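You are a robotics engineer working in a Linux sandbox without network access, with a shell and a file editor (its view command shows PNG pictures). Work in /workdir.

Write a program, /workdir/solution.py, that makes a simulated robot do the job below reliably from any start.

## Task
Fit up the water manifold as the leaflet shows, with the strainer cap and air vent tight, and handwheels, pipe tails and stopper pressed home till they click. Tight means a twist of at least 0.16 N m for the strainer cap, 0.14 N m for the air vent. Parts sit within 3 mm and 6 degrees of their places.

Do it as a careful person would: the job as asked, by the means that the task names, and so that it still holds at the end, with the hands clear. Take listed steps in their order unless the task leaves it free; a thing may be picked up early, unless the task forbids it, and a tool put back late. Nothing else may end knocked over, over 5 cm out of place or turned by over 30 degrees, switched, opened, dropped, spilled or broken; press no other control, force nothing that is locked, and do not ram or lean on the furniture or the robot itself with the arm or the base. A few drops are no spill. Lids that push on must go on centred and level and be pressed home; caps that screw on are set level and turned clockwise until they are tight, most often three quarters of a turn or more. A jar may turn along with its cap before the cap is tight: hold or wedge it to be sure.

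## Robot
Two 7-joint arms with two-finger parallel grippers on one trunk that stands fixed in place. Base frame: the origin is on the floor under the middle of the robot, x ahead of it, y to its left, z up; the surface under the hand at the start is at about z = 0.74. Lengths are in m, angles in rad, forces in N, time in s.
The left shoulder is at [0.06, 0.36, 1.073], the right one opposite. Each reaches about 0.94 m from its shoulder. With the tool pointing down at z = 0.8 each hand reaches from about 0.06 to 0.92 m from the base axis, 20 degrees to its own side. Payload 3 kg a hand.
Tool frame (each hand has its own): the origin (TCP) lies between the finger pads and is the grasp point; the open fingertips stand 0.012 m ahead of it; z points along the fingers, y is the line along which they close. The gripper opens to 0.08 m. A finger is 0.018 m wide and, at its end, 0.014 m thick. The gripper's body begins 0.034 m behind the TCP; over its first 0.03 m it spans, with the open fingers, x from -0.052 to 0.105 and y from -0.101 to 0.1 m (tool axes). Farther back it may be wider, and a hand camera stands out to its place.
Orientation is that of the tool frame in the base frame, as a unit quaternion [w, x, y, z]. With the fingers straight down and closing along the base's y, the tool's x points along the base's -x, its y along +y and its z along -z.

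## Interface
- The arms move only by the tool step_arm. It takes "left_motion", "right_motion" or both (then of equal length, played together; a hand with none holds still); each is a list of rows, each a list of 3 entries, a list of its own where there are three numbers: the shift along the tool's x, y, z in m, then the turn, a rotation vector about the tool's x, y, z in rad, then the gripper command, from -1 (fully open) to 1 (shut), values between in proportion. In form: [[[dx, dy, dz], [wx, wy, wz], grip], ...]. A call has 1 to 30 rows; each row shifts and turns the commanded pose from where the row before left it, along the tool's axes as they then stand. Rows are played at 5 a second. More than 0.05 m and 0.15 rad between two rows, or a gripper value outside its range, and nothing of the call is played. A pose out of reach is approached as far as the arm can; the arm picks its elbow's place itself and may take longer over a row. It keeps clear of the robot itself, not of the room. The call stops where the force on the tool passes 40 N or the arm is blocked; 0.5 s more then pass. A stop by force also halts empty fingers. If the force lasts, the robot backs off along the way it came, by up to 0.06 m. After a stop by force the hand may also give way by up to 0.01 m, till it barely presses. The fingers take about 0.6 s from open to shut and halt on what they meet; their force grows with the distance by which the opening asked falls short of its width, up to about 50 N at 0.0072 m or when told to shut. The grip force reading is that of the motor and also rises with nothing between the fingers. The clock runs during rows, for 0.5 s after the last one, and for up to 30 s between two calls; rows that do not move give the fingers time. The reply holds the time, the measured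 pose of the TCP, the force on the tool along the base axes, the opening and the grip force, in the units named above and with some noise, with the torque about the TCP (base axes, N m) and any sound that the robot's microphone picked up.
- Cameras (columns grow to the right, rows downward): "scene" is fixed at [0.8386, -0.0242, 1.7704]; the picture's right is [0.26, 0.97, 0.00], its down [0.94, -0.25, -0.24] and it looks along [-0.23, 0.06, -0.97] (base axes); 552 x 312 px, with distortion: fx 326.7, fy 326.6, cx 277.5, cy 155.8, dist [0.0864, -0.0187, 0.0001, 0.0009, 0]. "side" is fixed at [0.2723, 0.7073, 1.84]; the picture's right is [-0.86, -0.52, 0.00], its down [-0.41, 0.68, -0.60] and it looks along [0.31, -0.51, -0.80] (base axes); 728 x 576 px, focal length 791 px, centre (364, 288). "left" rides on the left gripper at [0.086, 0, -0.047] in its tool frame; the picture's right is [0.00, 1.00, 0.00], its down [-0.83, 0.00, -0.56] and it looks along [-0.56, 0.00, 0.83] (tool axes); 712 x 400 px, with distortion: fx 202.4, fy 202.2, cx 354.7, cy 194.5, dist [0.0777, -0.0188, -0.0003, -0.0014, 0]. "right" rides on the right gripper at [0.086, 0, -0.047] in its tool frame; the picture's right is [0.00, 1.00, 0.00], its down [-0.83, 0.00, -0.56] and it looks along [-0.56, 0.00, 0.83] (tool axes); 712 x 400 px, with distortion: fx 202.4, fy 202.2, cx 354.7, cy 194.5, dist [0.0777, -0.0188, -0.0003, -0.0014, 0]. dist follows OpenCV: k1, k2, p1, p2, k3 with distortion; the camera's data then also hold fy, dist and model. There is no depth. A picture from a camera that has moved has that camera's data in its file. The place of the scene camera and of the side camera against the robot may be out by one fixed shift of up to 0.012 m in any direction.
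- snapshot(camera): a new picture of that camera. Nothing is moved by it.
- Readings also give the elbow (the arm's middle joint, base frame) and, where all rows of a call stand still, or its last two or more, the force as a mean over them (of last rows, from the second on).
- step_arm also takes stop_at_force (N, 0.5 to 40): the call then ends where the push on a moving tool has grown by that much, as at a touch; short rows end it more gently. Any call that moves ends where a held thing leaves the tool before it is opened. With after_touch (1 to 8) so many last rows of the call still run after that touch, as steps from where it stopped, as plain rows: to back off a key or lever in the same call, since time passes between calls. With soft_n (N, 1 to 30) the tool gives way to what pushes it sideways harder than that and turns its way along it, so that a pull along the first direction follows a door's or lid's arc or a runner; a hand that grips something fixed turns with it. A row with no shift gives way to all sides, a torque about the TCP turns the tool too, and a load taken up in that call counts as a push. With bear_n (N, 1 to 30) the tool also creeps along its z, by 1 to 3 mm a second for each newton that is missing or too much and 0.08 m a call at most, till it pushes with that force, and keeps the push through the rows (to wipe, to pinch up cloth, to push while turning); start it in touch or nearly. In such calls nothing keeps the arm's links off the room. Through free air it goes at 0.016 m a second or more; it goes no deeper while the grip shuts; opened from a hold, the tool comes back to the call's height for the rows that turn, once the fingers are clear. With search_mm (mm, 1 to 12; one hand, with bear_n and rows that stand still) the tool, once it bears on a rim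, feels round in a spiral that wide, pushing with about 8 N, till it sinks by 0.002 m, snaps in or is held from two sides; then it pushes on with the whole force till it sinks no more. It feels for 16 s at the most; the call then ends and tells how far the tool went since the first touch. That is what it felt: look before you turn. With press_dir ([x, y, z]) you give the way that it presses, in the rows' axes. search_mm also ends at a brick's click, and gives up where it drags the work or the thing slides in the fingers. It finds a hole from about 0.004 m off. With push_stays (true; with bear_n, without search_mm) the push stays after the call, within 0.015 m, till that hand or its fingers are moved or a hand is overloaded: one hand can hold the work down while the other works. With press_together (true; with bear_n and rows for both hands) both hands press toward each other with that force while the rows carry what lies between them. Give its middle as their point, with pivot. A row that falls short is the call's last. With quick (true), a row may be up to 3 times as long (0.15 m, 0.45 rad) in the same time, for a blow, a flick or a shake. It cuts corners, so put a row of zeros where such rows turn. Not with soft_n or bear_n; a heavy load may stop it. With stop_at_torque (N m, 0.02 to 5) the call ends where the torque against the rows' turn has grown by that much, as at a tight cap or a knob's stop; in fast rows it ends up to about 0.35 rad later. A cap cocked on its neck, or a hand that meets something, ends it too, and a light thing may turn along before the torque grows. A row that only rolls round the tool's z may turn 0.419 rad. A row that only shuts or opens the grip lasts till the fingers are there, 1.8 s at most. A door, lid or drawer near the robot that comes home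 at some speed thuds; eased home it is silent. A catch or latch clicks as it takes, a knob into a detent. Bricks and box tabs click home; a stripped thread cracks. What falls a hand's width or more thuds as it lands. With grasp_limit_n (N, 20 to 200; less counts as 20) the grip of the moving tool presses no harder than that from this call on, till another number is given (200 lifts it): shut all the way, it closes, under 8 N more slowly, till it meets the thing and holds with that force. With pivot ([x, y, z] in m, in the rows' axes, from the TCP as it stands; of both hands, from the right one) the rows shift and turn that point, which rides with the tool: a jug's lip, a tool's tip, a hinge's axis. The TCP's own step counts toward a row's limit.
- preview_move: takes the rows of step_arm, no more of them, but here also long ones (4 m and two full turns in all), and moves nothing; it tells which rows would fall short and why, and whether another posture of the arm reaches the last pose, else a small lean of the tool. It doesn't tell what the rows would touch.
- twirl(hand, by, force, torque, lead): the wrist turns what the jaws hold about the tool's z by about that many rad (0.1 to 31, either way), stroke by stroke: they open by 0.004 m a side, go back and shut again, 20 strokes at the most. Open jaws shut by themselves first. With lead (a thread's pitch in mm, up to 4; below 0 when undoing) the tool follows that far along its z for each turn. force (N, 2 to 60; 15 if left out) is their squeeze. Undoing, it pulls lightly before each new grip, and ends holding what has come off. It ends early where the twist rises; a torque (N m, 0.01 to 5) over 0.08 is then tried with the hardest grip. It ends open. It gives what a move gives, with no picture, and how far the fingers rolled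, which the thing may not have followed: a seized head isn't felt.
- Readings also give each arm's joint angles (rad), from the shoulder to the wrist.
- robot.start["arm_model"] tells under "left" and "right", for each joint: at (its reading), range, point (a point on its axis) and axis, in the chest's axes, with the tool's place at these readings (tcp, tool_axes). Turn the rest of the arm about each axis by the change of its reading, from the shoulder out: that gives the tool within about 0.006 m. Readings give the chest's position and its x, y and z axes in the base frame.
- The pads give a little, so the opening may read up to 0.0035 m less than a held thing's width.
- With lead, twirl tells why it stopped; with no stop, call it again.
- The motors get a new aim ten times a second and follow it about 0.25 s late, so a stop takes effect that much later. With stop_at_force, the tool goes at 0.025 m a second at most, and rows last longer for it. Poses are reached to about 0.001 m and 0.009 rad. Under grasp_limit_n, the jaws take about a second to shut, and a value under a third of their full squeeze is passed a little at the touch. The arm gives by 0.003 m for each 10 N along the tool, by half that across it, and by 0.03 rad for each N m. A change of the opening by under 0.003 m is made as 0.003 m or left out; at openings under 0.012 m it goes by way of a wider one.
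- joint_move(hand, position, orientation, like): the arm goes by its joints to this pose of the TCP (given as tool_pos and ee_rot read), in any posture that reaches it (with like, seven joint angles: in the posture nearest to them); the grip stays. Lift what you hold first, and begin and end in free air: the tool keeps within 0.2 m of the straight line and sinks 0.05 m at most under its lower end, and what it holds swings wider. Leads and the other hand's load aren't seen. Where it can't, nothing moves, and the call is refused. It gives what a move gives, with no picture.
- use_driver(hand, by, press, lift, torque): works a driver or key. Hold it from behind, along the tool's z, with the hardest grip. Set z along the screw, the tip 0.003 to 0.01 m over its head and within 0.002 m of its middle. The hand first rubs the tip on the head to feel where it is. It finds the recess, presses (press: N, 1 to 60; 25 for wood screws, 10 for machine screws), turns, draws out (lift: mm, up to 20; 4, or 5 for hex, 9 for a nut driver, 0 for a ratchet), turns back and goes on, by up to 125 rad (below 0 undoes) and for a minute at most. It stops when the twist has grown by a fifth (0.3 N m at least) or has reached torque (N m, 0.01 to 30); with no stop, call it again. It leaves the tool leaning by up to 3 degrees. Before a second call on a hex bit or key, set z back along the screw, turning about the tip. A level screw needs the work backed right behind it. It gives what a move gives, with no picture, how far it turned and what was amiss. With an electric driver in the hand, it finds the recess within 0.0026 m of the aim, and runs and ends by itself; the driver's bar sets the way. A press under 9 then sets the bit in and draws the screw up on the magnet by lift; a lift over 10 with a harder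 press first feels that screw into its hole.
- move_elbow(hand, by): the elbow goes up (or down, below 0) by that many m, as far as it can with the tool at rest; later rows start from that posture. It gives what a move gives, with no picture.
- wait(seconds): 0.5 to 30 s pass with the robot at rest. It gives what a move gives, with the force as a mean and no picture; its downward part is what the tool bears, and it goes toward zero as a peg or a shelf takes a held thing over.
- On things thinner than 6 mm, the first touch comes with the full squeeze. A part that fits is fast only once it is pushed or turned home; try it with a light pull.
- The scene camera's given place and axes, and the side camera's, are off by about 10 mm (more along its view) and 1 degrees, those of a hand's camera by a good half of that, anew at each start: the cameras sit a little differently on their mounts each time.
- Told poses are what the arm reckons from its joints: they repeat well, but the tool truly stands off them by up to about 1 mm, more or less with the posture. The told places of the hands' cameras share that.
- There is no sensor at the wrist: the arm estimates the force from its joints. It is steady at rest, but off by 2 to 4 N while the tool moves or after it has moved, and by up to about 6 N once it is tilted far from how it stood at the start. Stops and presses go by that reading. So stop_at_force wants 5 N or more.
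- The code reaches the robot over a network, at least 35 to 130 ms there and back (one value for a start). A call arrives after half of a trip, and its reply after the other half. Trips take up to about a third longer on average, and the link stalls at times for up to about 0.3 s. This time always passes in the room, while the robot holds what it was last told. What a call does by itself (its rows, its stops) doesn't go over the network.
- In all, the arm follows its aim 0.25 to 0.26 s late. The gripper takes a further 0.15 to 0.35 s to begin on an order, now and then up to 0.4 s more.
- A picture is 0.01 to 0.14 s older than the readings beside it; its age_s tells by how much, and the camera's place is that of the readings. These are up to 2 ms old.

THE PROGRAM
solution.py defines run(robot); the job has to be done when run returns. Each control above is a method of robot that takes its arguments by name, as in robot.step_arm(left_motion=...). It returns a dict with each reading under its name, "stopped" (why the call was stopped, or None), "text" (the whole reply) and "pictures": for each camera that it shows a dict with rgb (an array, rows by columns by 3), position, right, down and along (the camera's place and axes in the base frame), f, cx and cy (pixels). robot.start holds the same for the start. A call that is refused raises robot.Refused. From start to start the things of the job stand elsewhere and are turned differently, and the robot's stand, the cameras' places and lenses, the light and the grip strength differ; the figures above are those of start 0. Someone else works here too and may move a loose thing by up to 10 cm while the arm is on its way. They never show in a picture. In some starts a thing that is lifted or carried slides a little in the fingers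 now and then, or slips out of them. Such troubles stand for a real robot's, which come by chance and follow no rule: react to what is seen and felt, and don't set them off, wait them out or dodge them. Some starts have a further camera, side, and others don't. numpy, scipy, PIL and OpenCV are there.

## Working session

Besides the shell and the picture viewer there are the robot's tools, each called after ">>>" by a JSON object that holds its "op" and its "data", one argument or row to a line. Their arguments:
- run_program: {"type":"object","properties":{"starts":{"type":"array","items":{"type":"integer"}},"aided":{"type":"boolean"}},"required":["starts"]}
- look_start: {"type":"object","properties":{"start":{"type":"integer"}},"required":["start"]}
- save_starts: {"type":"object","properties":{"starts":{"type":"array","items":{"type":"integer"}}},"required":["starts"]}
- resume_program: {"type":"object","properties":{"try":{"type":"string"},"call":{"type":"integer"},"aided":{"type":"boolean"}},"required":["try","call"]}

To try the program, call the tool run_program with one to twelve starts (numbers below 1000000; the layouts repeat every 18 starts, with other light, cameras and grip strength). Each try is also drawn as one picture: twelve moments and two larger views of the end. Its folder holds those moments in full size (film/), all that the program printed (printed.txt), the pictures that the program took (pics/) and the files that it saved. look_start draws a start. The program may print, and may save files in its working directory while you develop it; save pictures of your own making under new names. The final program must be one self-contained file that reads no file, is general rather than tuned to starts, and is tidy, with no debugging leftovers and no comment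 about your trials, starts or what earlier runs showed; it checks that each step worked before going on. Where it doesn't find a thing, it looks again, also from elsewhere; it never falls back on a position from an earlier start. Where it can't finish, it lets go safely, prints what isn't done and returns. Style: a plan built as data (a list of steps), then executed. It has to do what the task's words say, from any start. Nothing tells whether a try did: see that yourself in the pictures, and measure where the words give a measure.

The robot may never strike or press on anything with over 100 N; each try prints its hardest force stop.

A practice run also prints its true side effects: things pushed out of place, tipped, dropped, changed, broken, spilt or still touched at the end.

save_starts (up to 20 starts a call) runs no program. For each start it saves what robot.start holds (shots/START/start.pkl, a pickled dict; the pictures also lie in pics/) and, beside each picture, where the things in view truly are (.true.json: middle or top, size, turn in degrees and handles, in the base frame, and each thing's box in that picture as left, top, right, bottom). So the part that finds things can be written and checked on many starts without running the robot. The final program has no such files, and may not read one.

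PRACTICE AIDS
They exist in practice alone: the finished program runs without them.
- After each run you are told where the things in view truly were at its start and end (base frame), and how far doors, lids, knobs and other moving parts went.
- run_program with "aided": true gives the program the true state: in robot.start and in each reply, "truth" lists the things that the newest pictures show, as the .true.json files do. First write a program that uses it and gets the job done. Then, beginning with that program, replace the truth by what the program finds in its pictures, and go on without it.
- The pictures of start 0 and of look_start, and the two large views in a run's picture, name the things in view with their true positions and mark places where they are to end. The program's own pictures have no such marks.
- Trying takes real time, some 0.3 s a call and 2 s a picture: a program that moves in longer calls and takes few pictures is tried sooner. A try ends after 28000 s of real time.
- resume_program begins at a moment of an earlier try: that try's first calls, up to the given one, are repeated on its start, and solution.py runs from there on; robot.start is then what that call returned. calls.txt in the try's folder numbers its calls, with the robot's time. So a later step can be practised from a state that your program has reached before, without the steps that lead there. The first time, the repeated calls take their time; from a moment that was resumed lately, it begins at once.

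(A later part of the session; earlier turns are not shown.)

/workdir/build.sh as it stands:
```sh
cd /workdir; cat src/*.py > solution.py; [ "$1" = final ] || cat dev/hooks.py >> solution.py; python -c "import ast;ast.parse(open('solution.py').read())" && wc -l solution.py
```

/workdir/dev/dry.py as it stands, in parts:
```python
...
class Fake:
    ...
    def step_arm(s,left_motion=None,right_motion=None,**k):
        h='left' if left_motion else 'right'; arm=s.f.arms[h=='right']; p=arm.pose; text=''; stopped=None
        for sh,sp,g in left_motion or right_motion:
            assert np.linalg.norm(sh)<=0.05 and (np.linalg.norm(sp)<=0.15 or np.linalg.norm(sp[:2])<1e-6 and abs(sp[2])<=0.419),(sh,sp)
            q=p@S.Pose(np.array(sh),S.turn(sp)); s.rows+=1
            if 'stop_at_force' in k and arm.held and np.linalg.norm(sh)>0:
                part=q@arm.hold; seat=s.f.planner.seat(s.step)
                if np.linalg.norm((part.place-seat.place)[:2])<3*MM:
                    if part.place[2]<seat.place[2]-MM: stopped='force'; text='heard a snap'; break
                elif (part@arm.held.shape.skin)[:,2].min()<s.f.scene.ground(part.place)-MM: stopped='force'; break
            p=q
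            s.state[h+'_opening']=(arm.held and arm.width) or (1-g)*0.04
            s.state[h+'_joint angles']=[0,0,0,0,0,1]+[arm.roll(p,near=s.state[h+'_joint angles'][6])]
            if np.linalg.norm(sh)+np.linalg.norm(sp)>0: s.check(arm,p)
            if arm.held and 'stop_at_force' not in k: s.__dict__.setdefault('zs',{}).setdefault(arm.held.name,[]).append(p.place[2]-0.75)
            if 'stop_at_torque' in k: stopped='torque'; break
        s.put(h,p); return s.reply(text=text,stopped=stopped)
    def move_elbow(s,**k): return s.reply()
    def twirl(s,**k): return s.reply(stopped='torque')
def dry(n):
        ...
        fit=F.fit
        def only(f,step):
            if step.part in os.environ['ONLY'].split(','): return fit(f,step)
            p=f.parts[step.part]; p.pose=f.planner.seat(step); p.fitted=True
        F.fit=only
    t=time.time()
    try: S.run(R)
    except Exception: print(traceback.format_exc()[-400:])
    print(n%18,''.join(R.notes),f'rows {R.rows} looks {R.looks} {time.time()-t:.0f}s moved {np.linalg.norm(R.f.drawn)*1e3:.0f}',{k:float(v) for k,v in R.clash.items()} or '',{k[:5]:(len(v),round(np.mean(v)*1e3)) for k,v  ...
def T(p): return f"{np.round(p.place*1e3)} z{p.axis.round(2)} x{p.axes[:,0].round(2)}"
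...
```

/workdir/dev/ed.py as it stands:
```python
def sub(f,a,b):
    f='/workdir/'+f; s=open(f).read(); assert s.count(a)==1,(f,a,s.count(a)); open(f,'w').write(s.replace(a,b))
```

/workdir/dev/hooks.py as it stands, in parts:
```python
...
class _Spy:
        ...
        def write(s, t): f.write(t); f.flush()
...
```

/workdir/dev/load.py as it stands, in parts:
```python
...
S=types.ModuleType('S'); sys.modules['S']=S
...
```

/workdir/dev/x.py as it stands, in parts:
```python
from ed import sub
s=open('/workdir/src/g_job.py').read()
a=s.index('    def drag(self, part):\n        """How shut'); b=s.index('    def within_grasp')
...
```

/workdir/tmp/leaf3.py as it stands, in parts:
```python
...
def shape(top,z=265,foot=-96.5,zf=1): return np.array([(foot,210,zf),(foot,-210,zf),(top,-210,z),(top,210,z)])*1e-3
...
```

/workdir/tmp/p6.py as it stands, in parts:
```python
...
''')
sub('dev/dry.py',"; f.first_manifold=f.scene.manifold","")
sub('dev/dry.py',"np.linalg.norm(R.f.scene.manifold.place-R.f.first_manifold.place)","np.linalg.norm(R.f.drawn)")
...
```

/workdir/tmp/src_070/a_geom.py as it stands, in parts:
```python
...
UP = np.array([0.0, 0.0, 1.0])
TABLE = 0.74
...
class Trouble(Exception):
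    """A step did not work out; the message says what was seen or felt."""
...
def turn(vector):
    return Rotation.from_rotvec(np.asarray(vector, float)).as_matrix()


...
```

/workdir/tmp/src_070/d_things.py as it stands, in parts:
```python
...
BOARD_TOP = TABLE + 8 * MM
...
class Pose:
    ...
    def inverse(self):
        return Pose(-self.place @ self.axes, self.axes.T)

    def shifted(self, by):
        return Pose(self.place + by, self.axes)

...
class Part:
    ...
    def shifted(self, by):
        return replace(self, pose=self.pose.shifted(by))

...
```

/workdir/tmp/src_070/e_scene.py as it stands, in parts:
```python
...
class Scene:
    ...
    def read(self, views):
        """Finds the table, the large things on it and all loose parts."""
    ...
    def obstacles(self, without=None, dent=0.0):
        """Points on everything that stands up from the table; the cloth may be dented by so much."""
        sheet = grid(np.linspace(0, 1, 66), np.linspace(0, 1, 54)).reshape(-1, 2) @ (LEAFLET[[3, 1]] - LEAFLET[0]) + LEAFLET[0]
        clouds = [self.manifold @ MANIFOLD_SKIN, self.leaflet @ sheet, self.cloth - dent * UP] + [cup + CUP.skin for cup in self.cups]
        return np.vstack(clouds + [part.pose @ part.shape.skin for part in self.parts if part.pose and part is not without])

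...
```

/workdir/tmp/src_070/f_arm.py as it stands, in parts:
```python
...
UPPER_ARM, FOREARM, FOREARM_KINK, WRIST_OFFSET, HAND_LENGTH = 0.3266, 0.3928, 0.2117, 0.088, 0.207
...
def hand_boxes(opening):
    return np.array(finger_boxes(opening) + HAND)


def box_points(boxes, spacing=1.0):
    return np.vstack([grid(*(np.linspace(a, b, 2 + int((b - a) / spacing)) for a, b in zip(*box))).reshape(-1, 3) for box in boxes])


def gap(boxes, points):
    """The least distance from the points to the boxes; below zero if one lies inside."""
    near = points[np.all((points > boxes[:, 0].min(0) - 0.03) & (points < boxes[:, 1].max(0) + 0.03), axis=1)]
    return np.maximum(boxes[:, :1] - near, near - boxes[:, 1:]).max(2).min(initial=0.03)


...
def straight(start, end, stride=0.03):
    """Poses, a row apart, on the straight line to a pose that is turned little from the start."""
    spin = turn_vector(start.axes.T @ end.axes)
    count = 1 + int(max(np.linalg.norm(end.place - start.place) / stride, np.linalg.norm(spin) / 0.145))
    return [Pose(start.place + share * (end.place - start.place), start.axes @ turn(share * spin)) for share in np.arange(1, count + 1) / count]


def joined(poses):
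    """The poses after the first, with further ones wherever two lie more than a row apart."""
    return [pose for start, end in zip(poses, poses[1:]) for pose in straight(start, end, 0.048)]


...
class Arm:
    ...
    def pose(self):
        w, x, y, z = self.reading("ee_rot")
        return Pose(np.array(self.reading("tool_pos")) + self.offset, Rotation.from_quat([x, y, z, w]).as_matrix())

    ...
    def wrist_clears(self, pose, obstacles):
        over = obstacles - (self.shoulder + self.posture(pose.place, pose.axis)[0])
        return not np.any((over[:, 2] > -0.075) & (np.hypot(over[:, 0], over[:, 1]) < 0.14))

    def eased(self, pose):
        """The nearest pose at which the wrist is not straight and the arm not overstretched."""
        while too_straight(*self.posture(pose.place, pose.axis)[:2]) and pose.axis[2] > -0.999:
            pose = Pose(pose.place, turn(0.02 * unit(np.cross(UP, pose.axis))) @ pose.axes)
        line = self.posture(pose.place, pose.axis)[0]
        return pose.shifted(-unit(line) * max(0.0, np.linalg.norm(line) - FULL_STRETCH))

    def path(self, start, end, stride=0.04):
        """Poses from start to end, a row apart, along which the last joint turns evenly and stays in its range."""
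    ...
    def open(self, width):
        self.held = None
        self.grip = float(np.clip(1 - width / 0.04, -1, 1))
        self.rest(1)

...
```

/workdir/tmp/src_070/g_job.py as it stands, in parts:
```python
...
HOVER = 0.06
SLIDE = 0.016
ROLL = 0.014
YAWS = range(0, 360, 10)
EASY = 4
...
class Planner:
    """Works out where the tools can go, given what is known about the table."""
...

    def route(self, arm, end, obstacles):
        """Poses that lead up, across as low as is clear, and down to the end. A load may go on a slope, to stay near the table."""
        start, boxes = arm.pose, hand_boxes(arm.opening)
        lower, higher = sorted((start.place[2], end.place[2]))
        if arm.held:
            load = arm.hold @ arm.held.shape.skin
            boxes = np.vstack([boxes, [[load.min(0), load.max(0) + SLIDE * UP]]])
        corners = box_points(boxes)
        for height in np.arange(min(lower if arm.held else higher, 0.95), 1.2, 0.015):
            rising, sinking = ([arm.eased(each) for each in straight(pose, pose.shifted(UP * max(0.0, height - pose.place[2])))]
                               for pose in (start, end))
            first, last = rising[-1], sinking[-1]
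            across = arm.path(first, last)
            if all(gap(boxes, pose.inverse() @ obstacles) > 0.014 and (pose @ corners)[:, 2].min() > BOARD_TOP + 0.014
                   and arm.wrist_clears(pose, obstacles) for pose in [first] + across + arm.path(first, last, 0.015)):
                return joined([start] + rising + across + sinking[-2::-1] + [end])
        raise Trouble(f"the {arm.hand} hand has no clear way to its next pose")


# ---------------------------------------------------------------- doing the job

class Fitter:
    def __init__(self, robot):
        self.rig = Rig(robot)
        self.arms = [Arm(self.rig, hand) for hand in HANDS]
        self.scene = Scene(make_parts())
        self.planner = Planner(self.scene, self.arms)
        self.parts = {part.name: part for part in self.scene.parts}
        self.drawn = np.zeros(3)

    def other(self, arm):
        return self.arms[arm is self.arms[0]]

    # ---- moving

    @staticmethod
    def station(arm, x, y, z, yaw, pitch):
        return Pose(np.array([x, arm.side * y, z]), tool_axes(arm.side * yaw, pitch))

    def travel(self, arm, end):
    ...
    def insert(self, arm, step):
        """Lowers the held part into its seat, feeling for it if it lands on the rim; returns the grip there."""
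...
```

View /workdir/runs/070_start298/film.png

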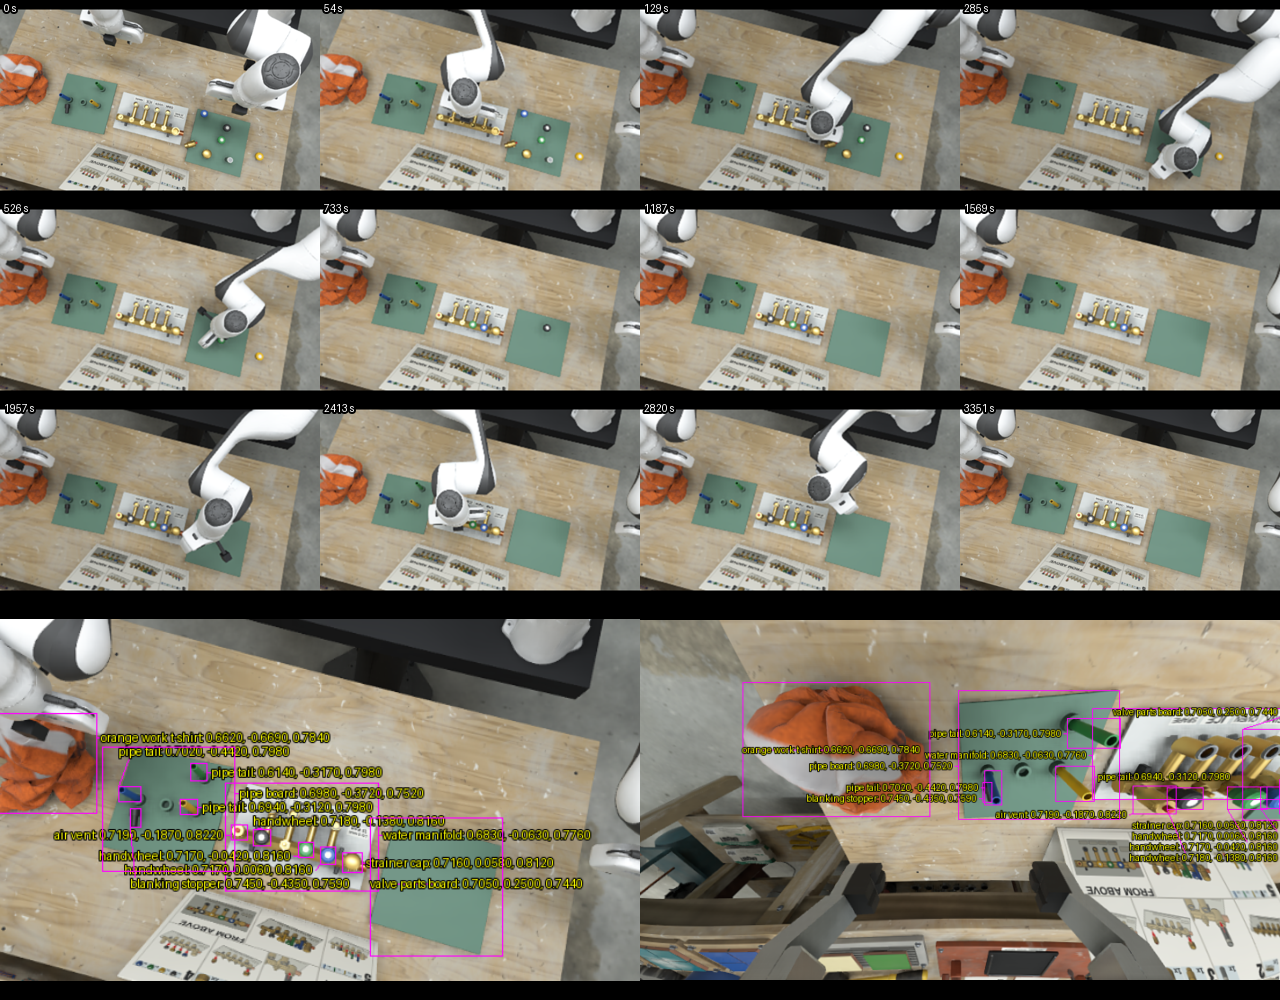

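```bash
cd /workdir; python - <<'EOF'
import sys,re; sys.path.insert(0,'dev')
from ed import sub
f='src/g_job.py'
s=open(f).read()
a=s.index('    def route(self, arm, end, obstacles):'); b=s.index('# ---------------------------------------------------------------- doing the job')
s=s[:a]+'''    def route(self, arm, end, obstacles):
        """Poses that lead up, across as low as is clear, and down to the end."""
        start, boxes = arm.pose, hand_boxes(arm.opening)
        if arm.held:
            load = arm.hold @ arm.held.shape.skin
            boxes = np.vstack([boxes, [[load.min(0), load.max(0) + SLIDE * UP]]])
        corners = box_points(boxes)

        def clear(pose, margin=0.014):
            return ((pose @ corners)[:, 2].min() > BOARD_TOP + 0.014 and gap(boxes, pose.inverse() @ obstacles) > margin
                    and arm.wrist_clears(pose, obstacles))

        for height in np.arange(min(max(start.place[2], end.place[2]), 0.95), 1.2, 0.015):
            first, last = (arm.eased(pose.shifted(UP * max(0.0, height - pose.place[2]))) for pose in (start, end))
            across, fine = ([first] + arm.path(first, last, stride) for stride in (0.04, 0.015))
            if all(map(clear, across + fine)):
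                if arm.held:
                    low = self.dipped(arm, fine, clear)
                    across = low[:-1:2] + low[-1:]
                rising, sinking = ([arm.eased(each) for each in straight(*ends)[:-1]] for ends in ((start, across[0]), (across[-1], end)))
                return joined([start] + rising + across + sinking + [end])
        raise Trouble(f"the {arm.hand} hand has no clear way to its next pose")

    @staticmethod
    def dipped(arm, poses, clear):
        """The poses, lowered on gentle slopes wherever there is room, so that a load that slips does not fall far."""
        def lowered(pose, steps):
            return arm.eased(pose.shifted(-UP * DIP * steps))

        def roomy(pose):
            return (pose.place - HAND_LENGTH * pose.axis)[2] > TABLE + 0.14 and clear(pose, 0.022)

        depths = [next(steps for steps in itertools.count() if not roomy(lowered(pose, steps + 1))) for pose in poses]
        order = np.arange(len(poses))
        slopes = np.maximum(0, abs(order - order[:, None]) - 2) + depths
        return [lowered(pose, steps) for pose, steps in zip(poses, slopes.min(1))]


'''+s[b:]
s=s.replace("SLIDE = 0.016\n","SLIDE = 0.016\nDIP = 0.012\n")
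open(f,'w').write(s)
sub('dev/dry.py',"""{k[:5]:(len(v),round(np.mean(v)*1e3)) for k,v in R.zs.items() if k in('stopper','air vent')}""","""R.stat()""")
sub('dev/dry.py',"""    def move_elbow(s""","""    def stat(s):
        g={}
        for k,v in s.zs.items(): g.setdefault(k.split()[-1][:5],[]).extend(v)
        return ' '.join(f'{k}:{len(v)}/{np.mean(v)*1e3:.0f}' for k,v in g.items())+f' mingap {s.mg*1e3:.0f}'
    mg=1
    def move_elbow(s""")
sub('dev/dry.py',"""            if arm.held and 'stop_at_force' not in k: s.__dict__.setdefault('zs',{}).setdefault(arm.held.name,[]).append(p.place[2]-0.75)
""","""            if arm.held and 'stop_at_force' not in k and np.linalg.norm(sh)+np.linalg.norm(sp)>0:
                sk=p@arm.hold@arm.held.shape.skin; s.__dict__.setdefault('zs',{}).setdefault(arm.held.name,[]).append(sk[:,2].min()-0.744)
                if np.linalg.norm((p.axes@np.array(sh))[:2])>0.01:
                    bx=np.vstack([S.hand_boxes(arm.opening),[[(arm.hold@arm.held.shape.skin).min(0),(arm.hold@arm.held.shape.skin).max(0)]]])
                    mid=S.Pose(p.place-p.axes@np.array(sh)/2,p.axes@S.turn(-np.array(sp)/2))
                    s.mg=min(s.mg,*(S.gap(bx,x.inverse()@s.f.scene.obstacles(arm.held)) for x in (p,mid)))
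""")
EOF
export OMP_NUM_THREADS=1 OPENBLAS_NUM_THREADS=1; (SRC=/workdir/tmp/src_070 timeout 560 python dev/dry.py 28 35 > tmp/d0.txt 2>&1 &  timeout 560 python dev/dry.py 28 35 > tmp/d1.txt 2>&1; wait); cut -c1-260 tmp/d0.txt; echo; cut -c1-260 tmp/d1.txt
```

```text
The manifold is fitted up.
10 |s:L|sc:L|av:LpLhpR|bh:R|gh:L|yh:L10|bh:L20|bpt:R|gpt:R|s:RhpL|ypt:R rows 1443 looks 31 110s moved 0  strai:13/79 cap:11/85 vent:80/84 handw:71/109 tail:55/101 stopp:55/120 mingap 21
The manifold is fitted up.
17 |s:L20|sc:LpR|av:L20hpL|gh:L|yh:L20|bh:L|bh:L36(9)pR|bpt:R|gpt:R|s:RpR8hpL|ypt:R rows 1608 looks 37 240s moved 33 {(('strainer cap', 'draw_near'), 'hand'): -6.2} strai:18/95 cap:35/86 vent:55/80 handw:131/82 tail:51/106 stopp:76/110 mingap 19

The manifold is fitted up.
10 |s:L|sc:L|av:LpLhpR|bh:R|gh:L|yh:L10|bh:L20|bpt:R|gpt:R|s:RhpL|ypt:R rows 1433 looks 31 107s moved 0  strai:14/78 cap:12/87 vent:80/72 handw:70/93 tail:48/92 stopp:53/101 mingap 22
The manifold is fitted up.
17 |s:L20|sc:LpR|av:L20hpL|gh:L|yh:L20|bh:L|bh:L36(9)pR|bpt:R|gpt:R|s:RpR8hpL|ypt:R rows 1613 looks 37 186s moved 33 {(('strainer cap', 'draw_near'), 'hand'): -6.2} strai:20/77 cap:39/80 vent:54/83 handw:141/63 tail:51/95 stopp:67/96 mingap 18
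```

```bash
cd /workdir; cat > dev/prof.py <<'EOF'
import dry as D, sys, time, numpy as np
from load import S
r=S.Planner.route
def route(p,arm,end,ob):
    t=time.time(); out=r(p,arm,end,ob)
    if arm.held and len(out)>5: print(arm.held.name,f'{time.time()-t:.1f}s',' '.join('%d,%d:%d'%(q.place[0]*100,q.place[1]*100,((q@arm.hold@arm.held.shape.skin)[:,2].min()-0.744)*1e3) for q in [arm.pose]+out))
    return out
S.Planner.route=route
D.dry(int(sys.argv[1]))
EOF
export OMP_NUM_THREADS=1 OPENBLAS_NUM_THREADS=1 ONLY="yellow handwheel,stopper,blue pipe tail"; (SRC=/workdir/tmp/src_070 timeout 560 python dev/prof.py 28 > tmp/d0.txt 2>&1 &  timeout 560 python dev/prof.py 28 > tmp/d1.txt 2>&1; wait); cut -c1-330 tmp/d0.txt; echo; cut -c1-330 tmp/d1.txt
```

```text
yellow handwheel 0.6s 72,42:25 72,42:51 72,42:78 72,42:104 72,42:130 72,38:130 72,34:130 72,30:130 72,26:130 72,22:130 71,18:130 71,14:130 71,10:130 71,6:130 71,2:130 71,-1:130 71,-5:130 71,-9:130 71,-9:114 71,-9:98
blue pipe tail 0.2s 70,-44:33 70,-44:60 70,-44:86 70,-44:112 70,-44:138 69,-40:138 69,-36:138 68,-33:138 68,-29:138 67,-25:138 67,-21:138 67,-18:138 66,-14:138 66,-10:138 65,-7:138 65,-3:138 64,0:138 64,0:114 64,0:90
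stopper 0.4s 76,-43:34 76,-43:60 76,-43:86 76,-43:112 76,-43:139 74,-39:141 72,-36:143 70,-33:146 68,-29:149 68,-28:150 67,-26:152 66,-24:154 65,-23:155 64,-21:156 63,-19:157 62,-18:158 61,-16:159 60,-14:160 60,-13:162 59,-11:163 58,-9:164 57,-8:165 56,-6:166 55,-4:168 54,-3:169 53,-1:170 53,0:171 53,0:171
stopper 0.2s 53,2:171 53,2:171 53,1:159 53,1:148 53,0:142 53,0:136 53,0:131 53,0:126 53,0:120 53,-1:115 53,-1:110 53,-2:105 53,-2:100 53,-2:95 54,-3:86 54,-3:66 54,-3:46 54,-3:26
stopper 0.1s 54,-3:26 54,-3:51 54,-3:76 54,-3:101 56,-6:101 59,-8:101 62,-11:101 64,-14:101 64,-14:90
The manifold is fitted up.
10 |yh:L10|bpt:R|s:RhpL rows 545 looks 9 65s moved 0  handw:21/110 tail:20/116 stopp:55/120 mingap 29

yellow handwheel 0.6s 72,42:25 72,42:44 72,39:44 72,36:44 72,33:44 72,30:44 72,27:44 72,24:44 71,21:68 71,18:92 71,15:116 71,13:128 71,10:128 71,7:128 71,4:128 71,1:128 71,-1:128 71,-4:128 71,-7:128 71,-9:128 71,-9:113 71,-9:98
blue pipe tail 0.8s 70,-44:33 70,-44:54 70,-44:75 69,-41:99 69,-38:123 69,-35:135 68,-32:135 68,-29:135 68,-26:135 67,-23:123 67,-20:99 66,-17:99 66,-14:99 66,-11:99 65,-8:99 65,-5:99 65,-2:99 64,0:99 64,0:90
stopper 0.7s 76,-43:34 76,-43:54 76,-43:75 76,-43:95 74,-40:119 73,-37:143 71,-35:143 70,-32:156 69,-30:157 67,-27:157 66,-24:146 64,-22:122 63,-19:110 62,-16:110 60,-14:110 59,-11:98 57,-9:111 56,-6:135 55,-3:147 53,-1:159 53,0:159 53,0:171
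stopper 0.3s 53,2:171 53,2:147 53,2:123 53,2:99 53,2:98 53,1:96 53,1:101 53,0:107 53,0:106 53,0:106 53,0:99 53,0:93 53,-1:92 53,-1:92 53,-2:92 53,-2:92 54,-3:81 54,-3:53 54,-3:26
stopper 0.1s 54,-3:26 54,-3:47 54,-3:69 54,-3:90 55,-5:90 57,-7:90 59,-9:90 61,-11:90 63,-13:90 64,-14:90 64,-14:90
The manifold is fitted up.
10 |yh:L10|bpt:R|s:RhpL rows 544 looks 9 72s moved 0  handw:23/87 tail:20/98 stopp:53/101 mingap 24
```

```bash
cd /workdir; bash build.sh final; awk 'length>150' solution.py | wc -l
```

```text
2038 solution.py
0
```

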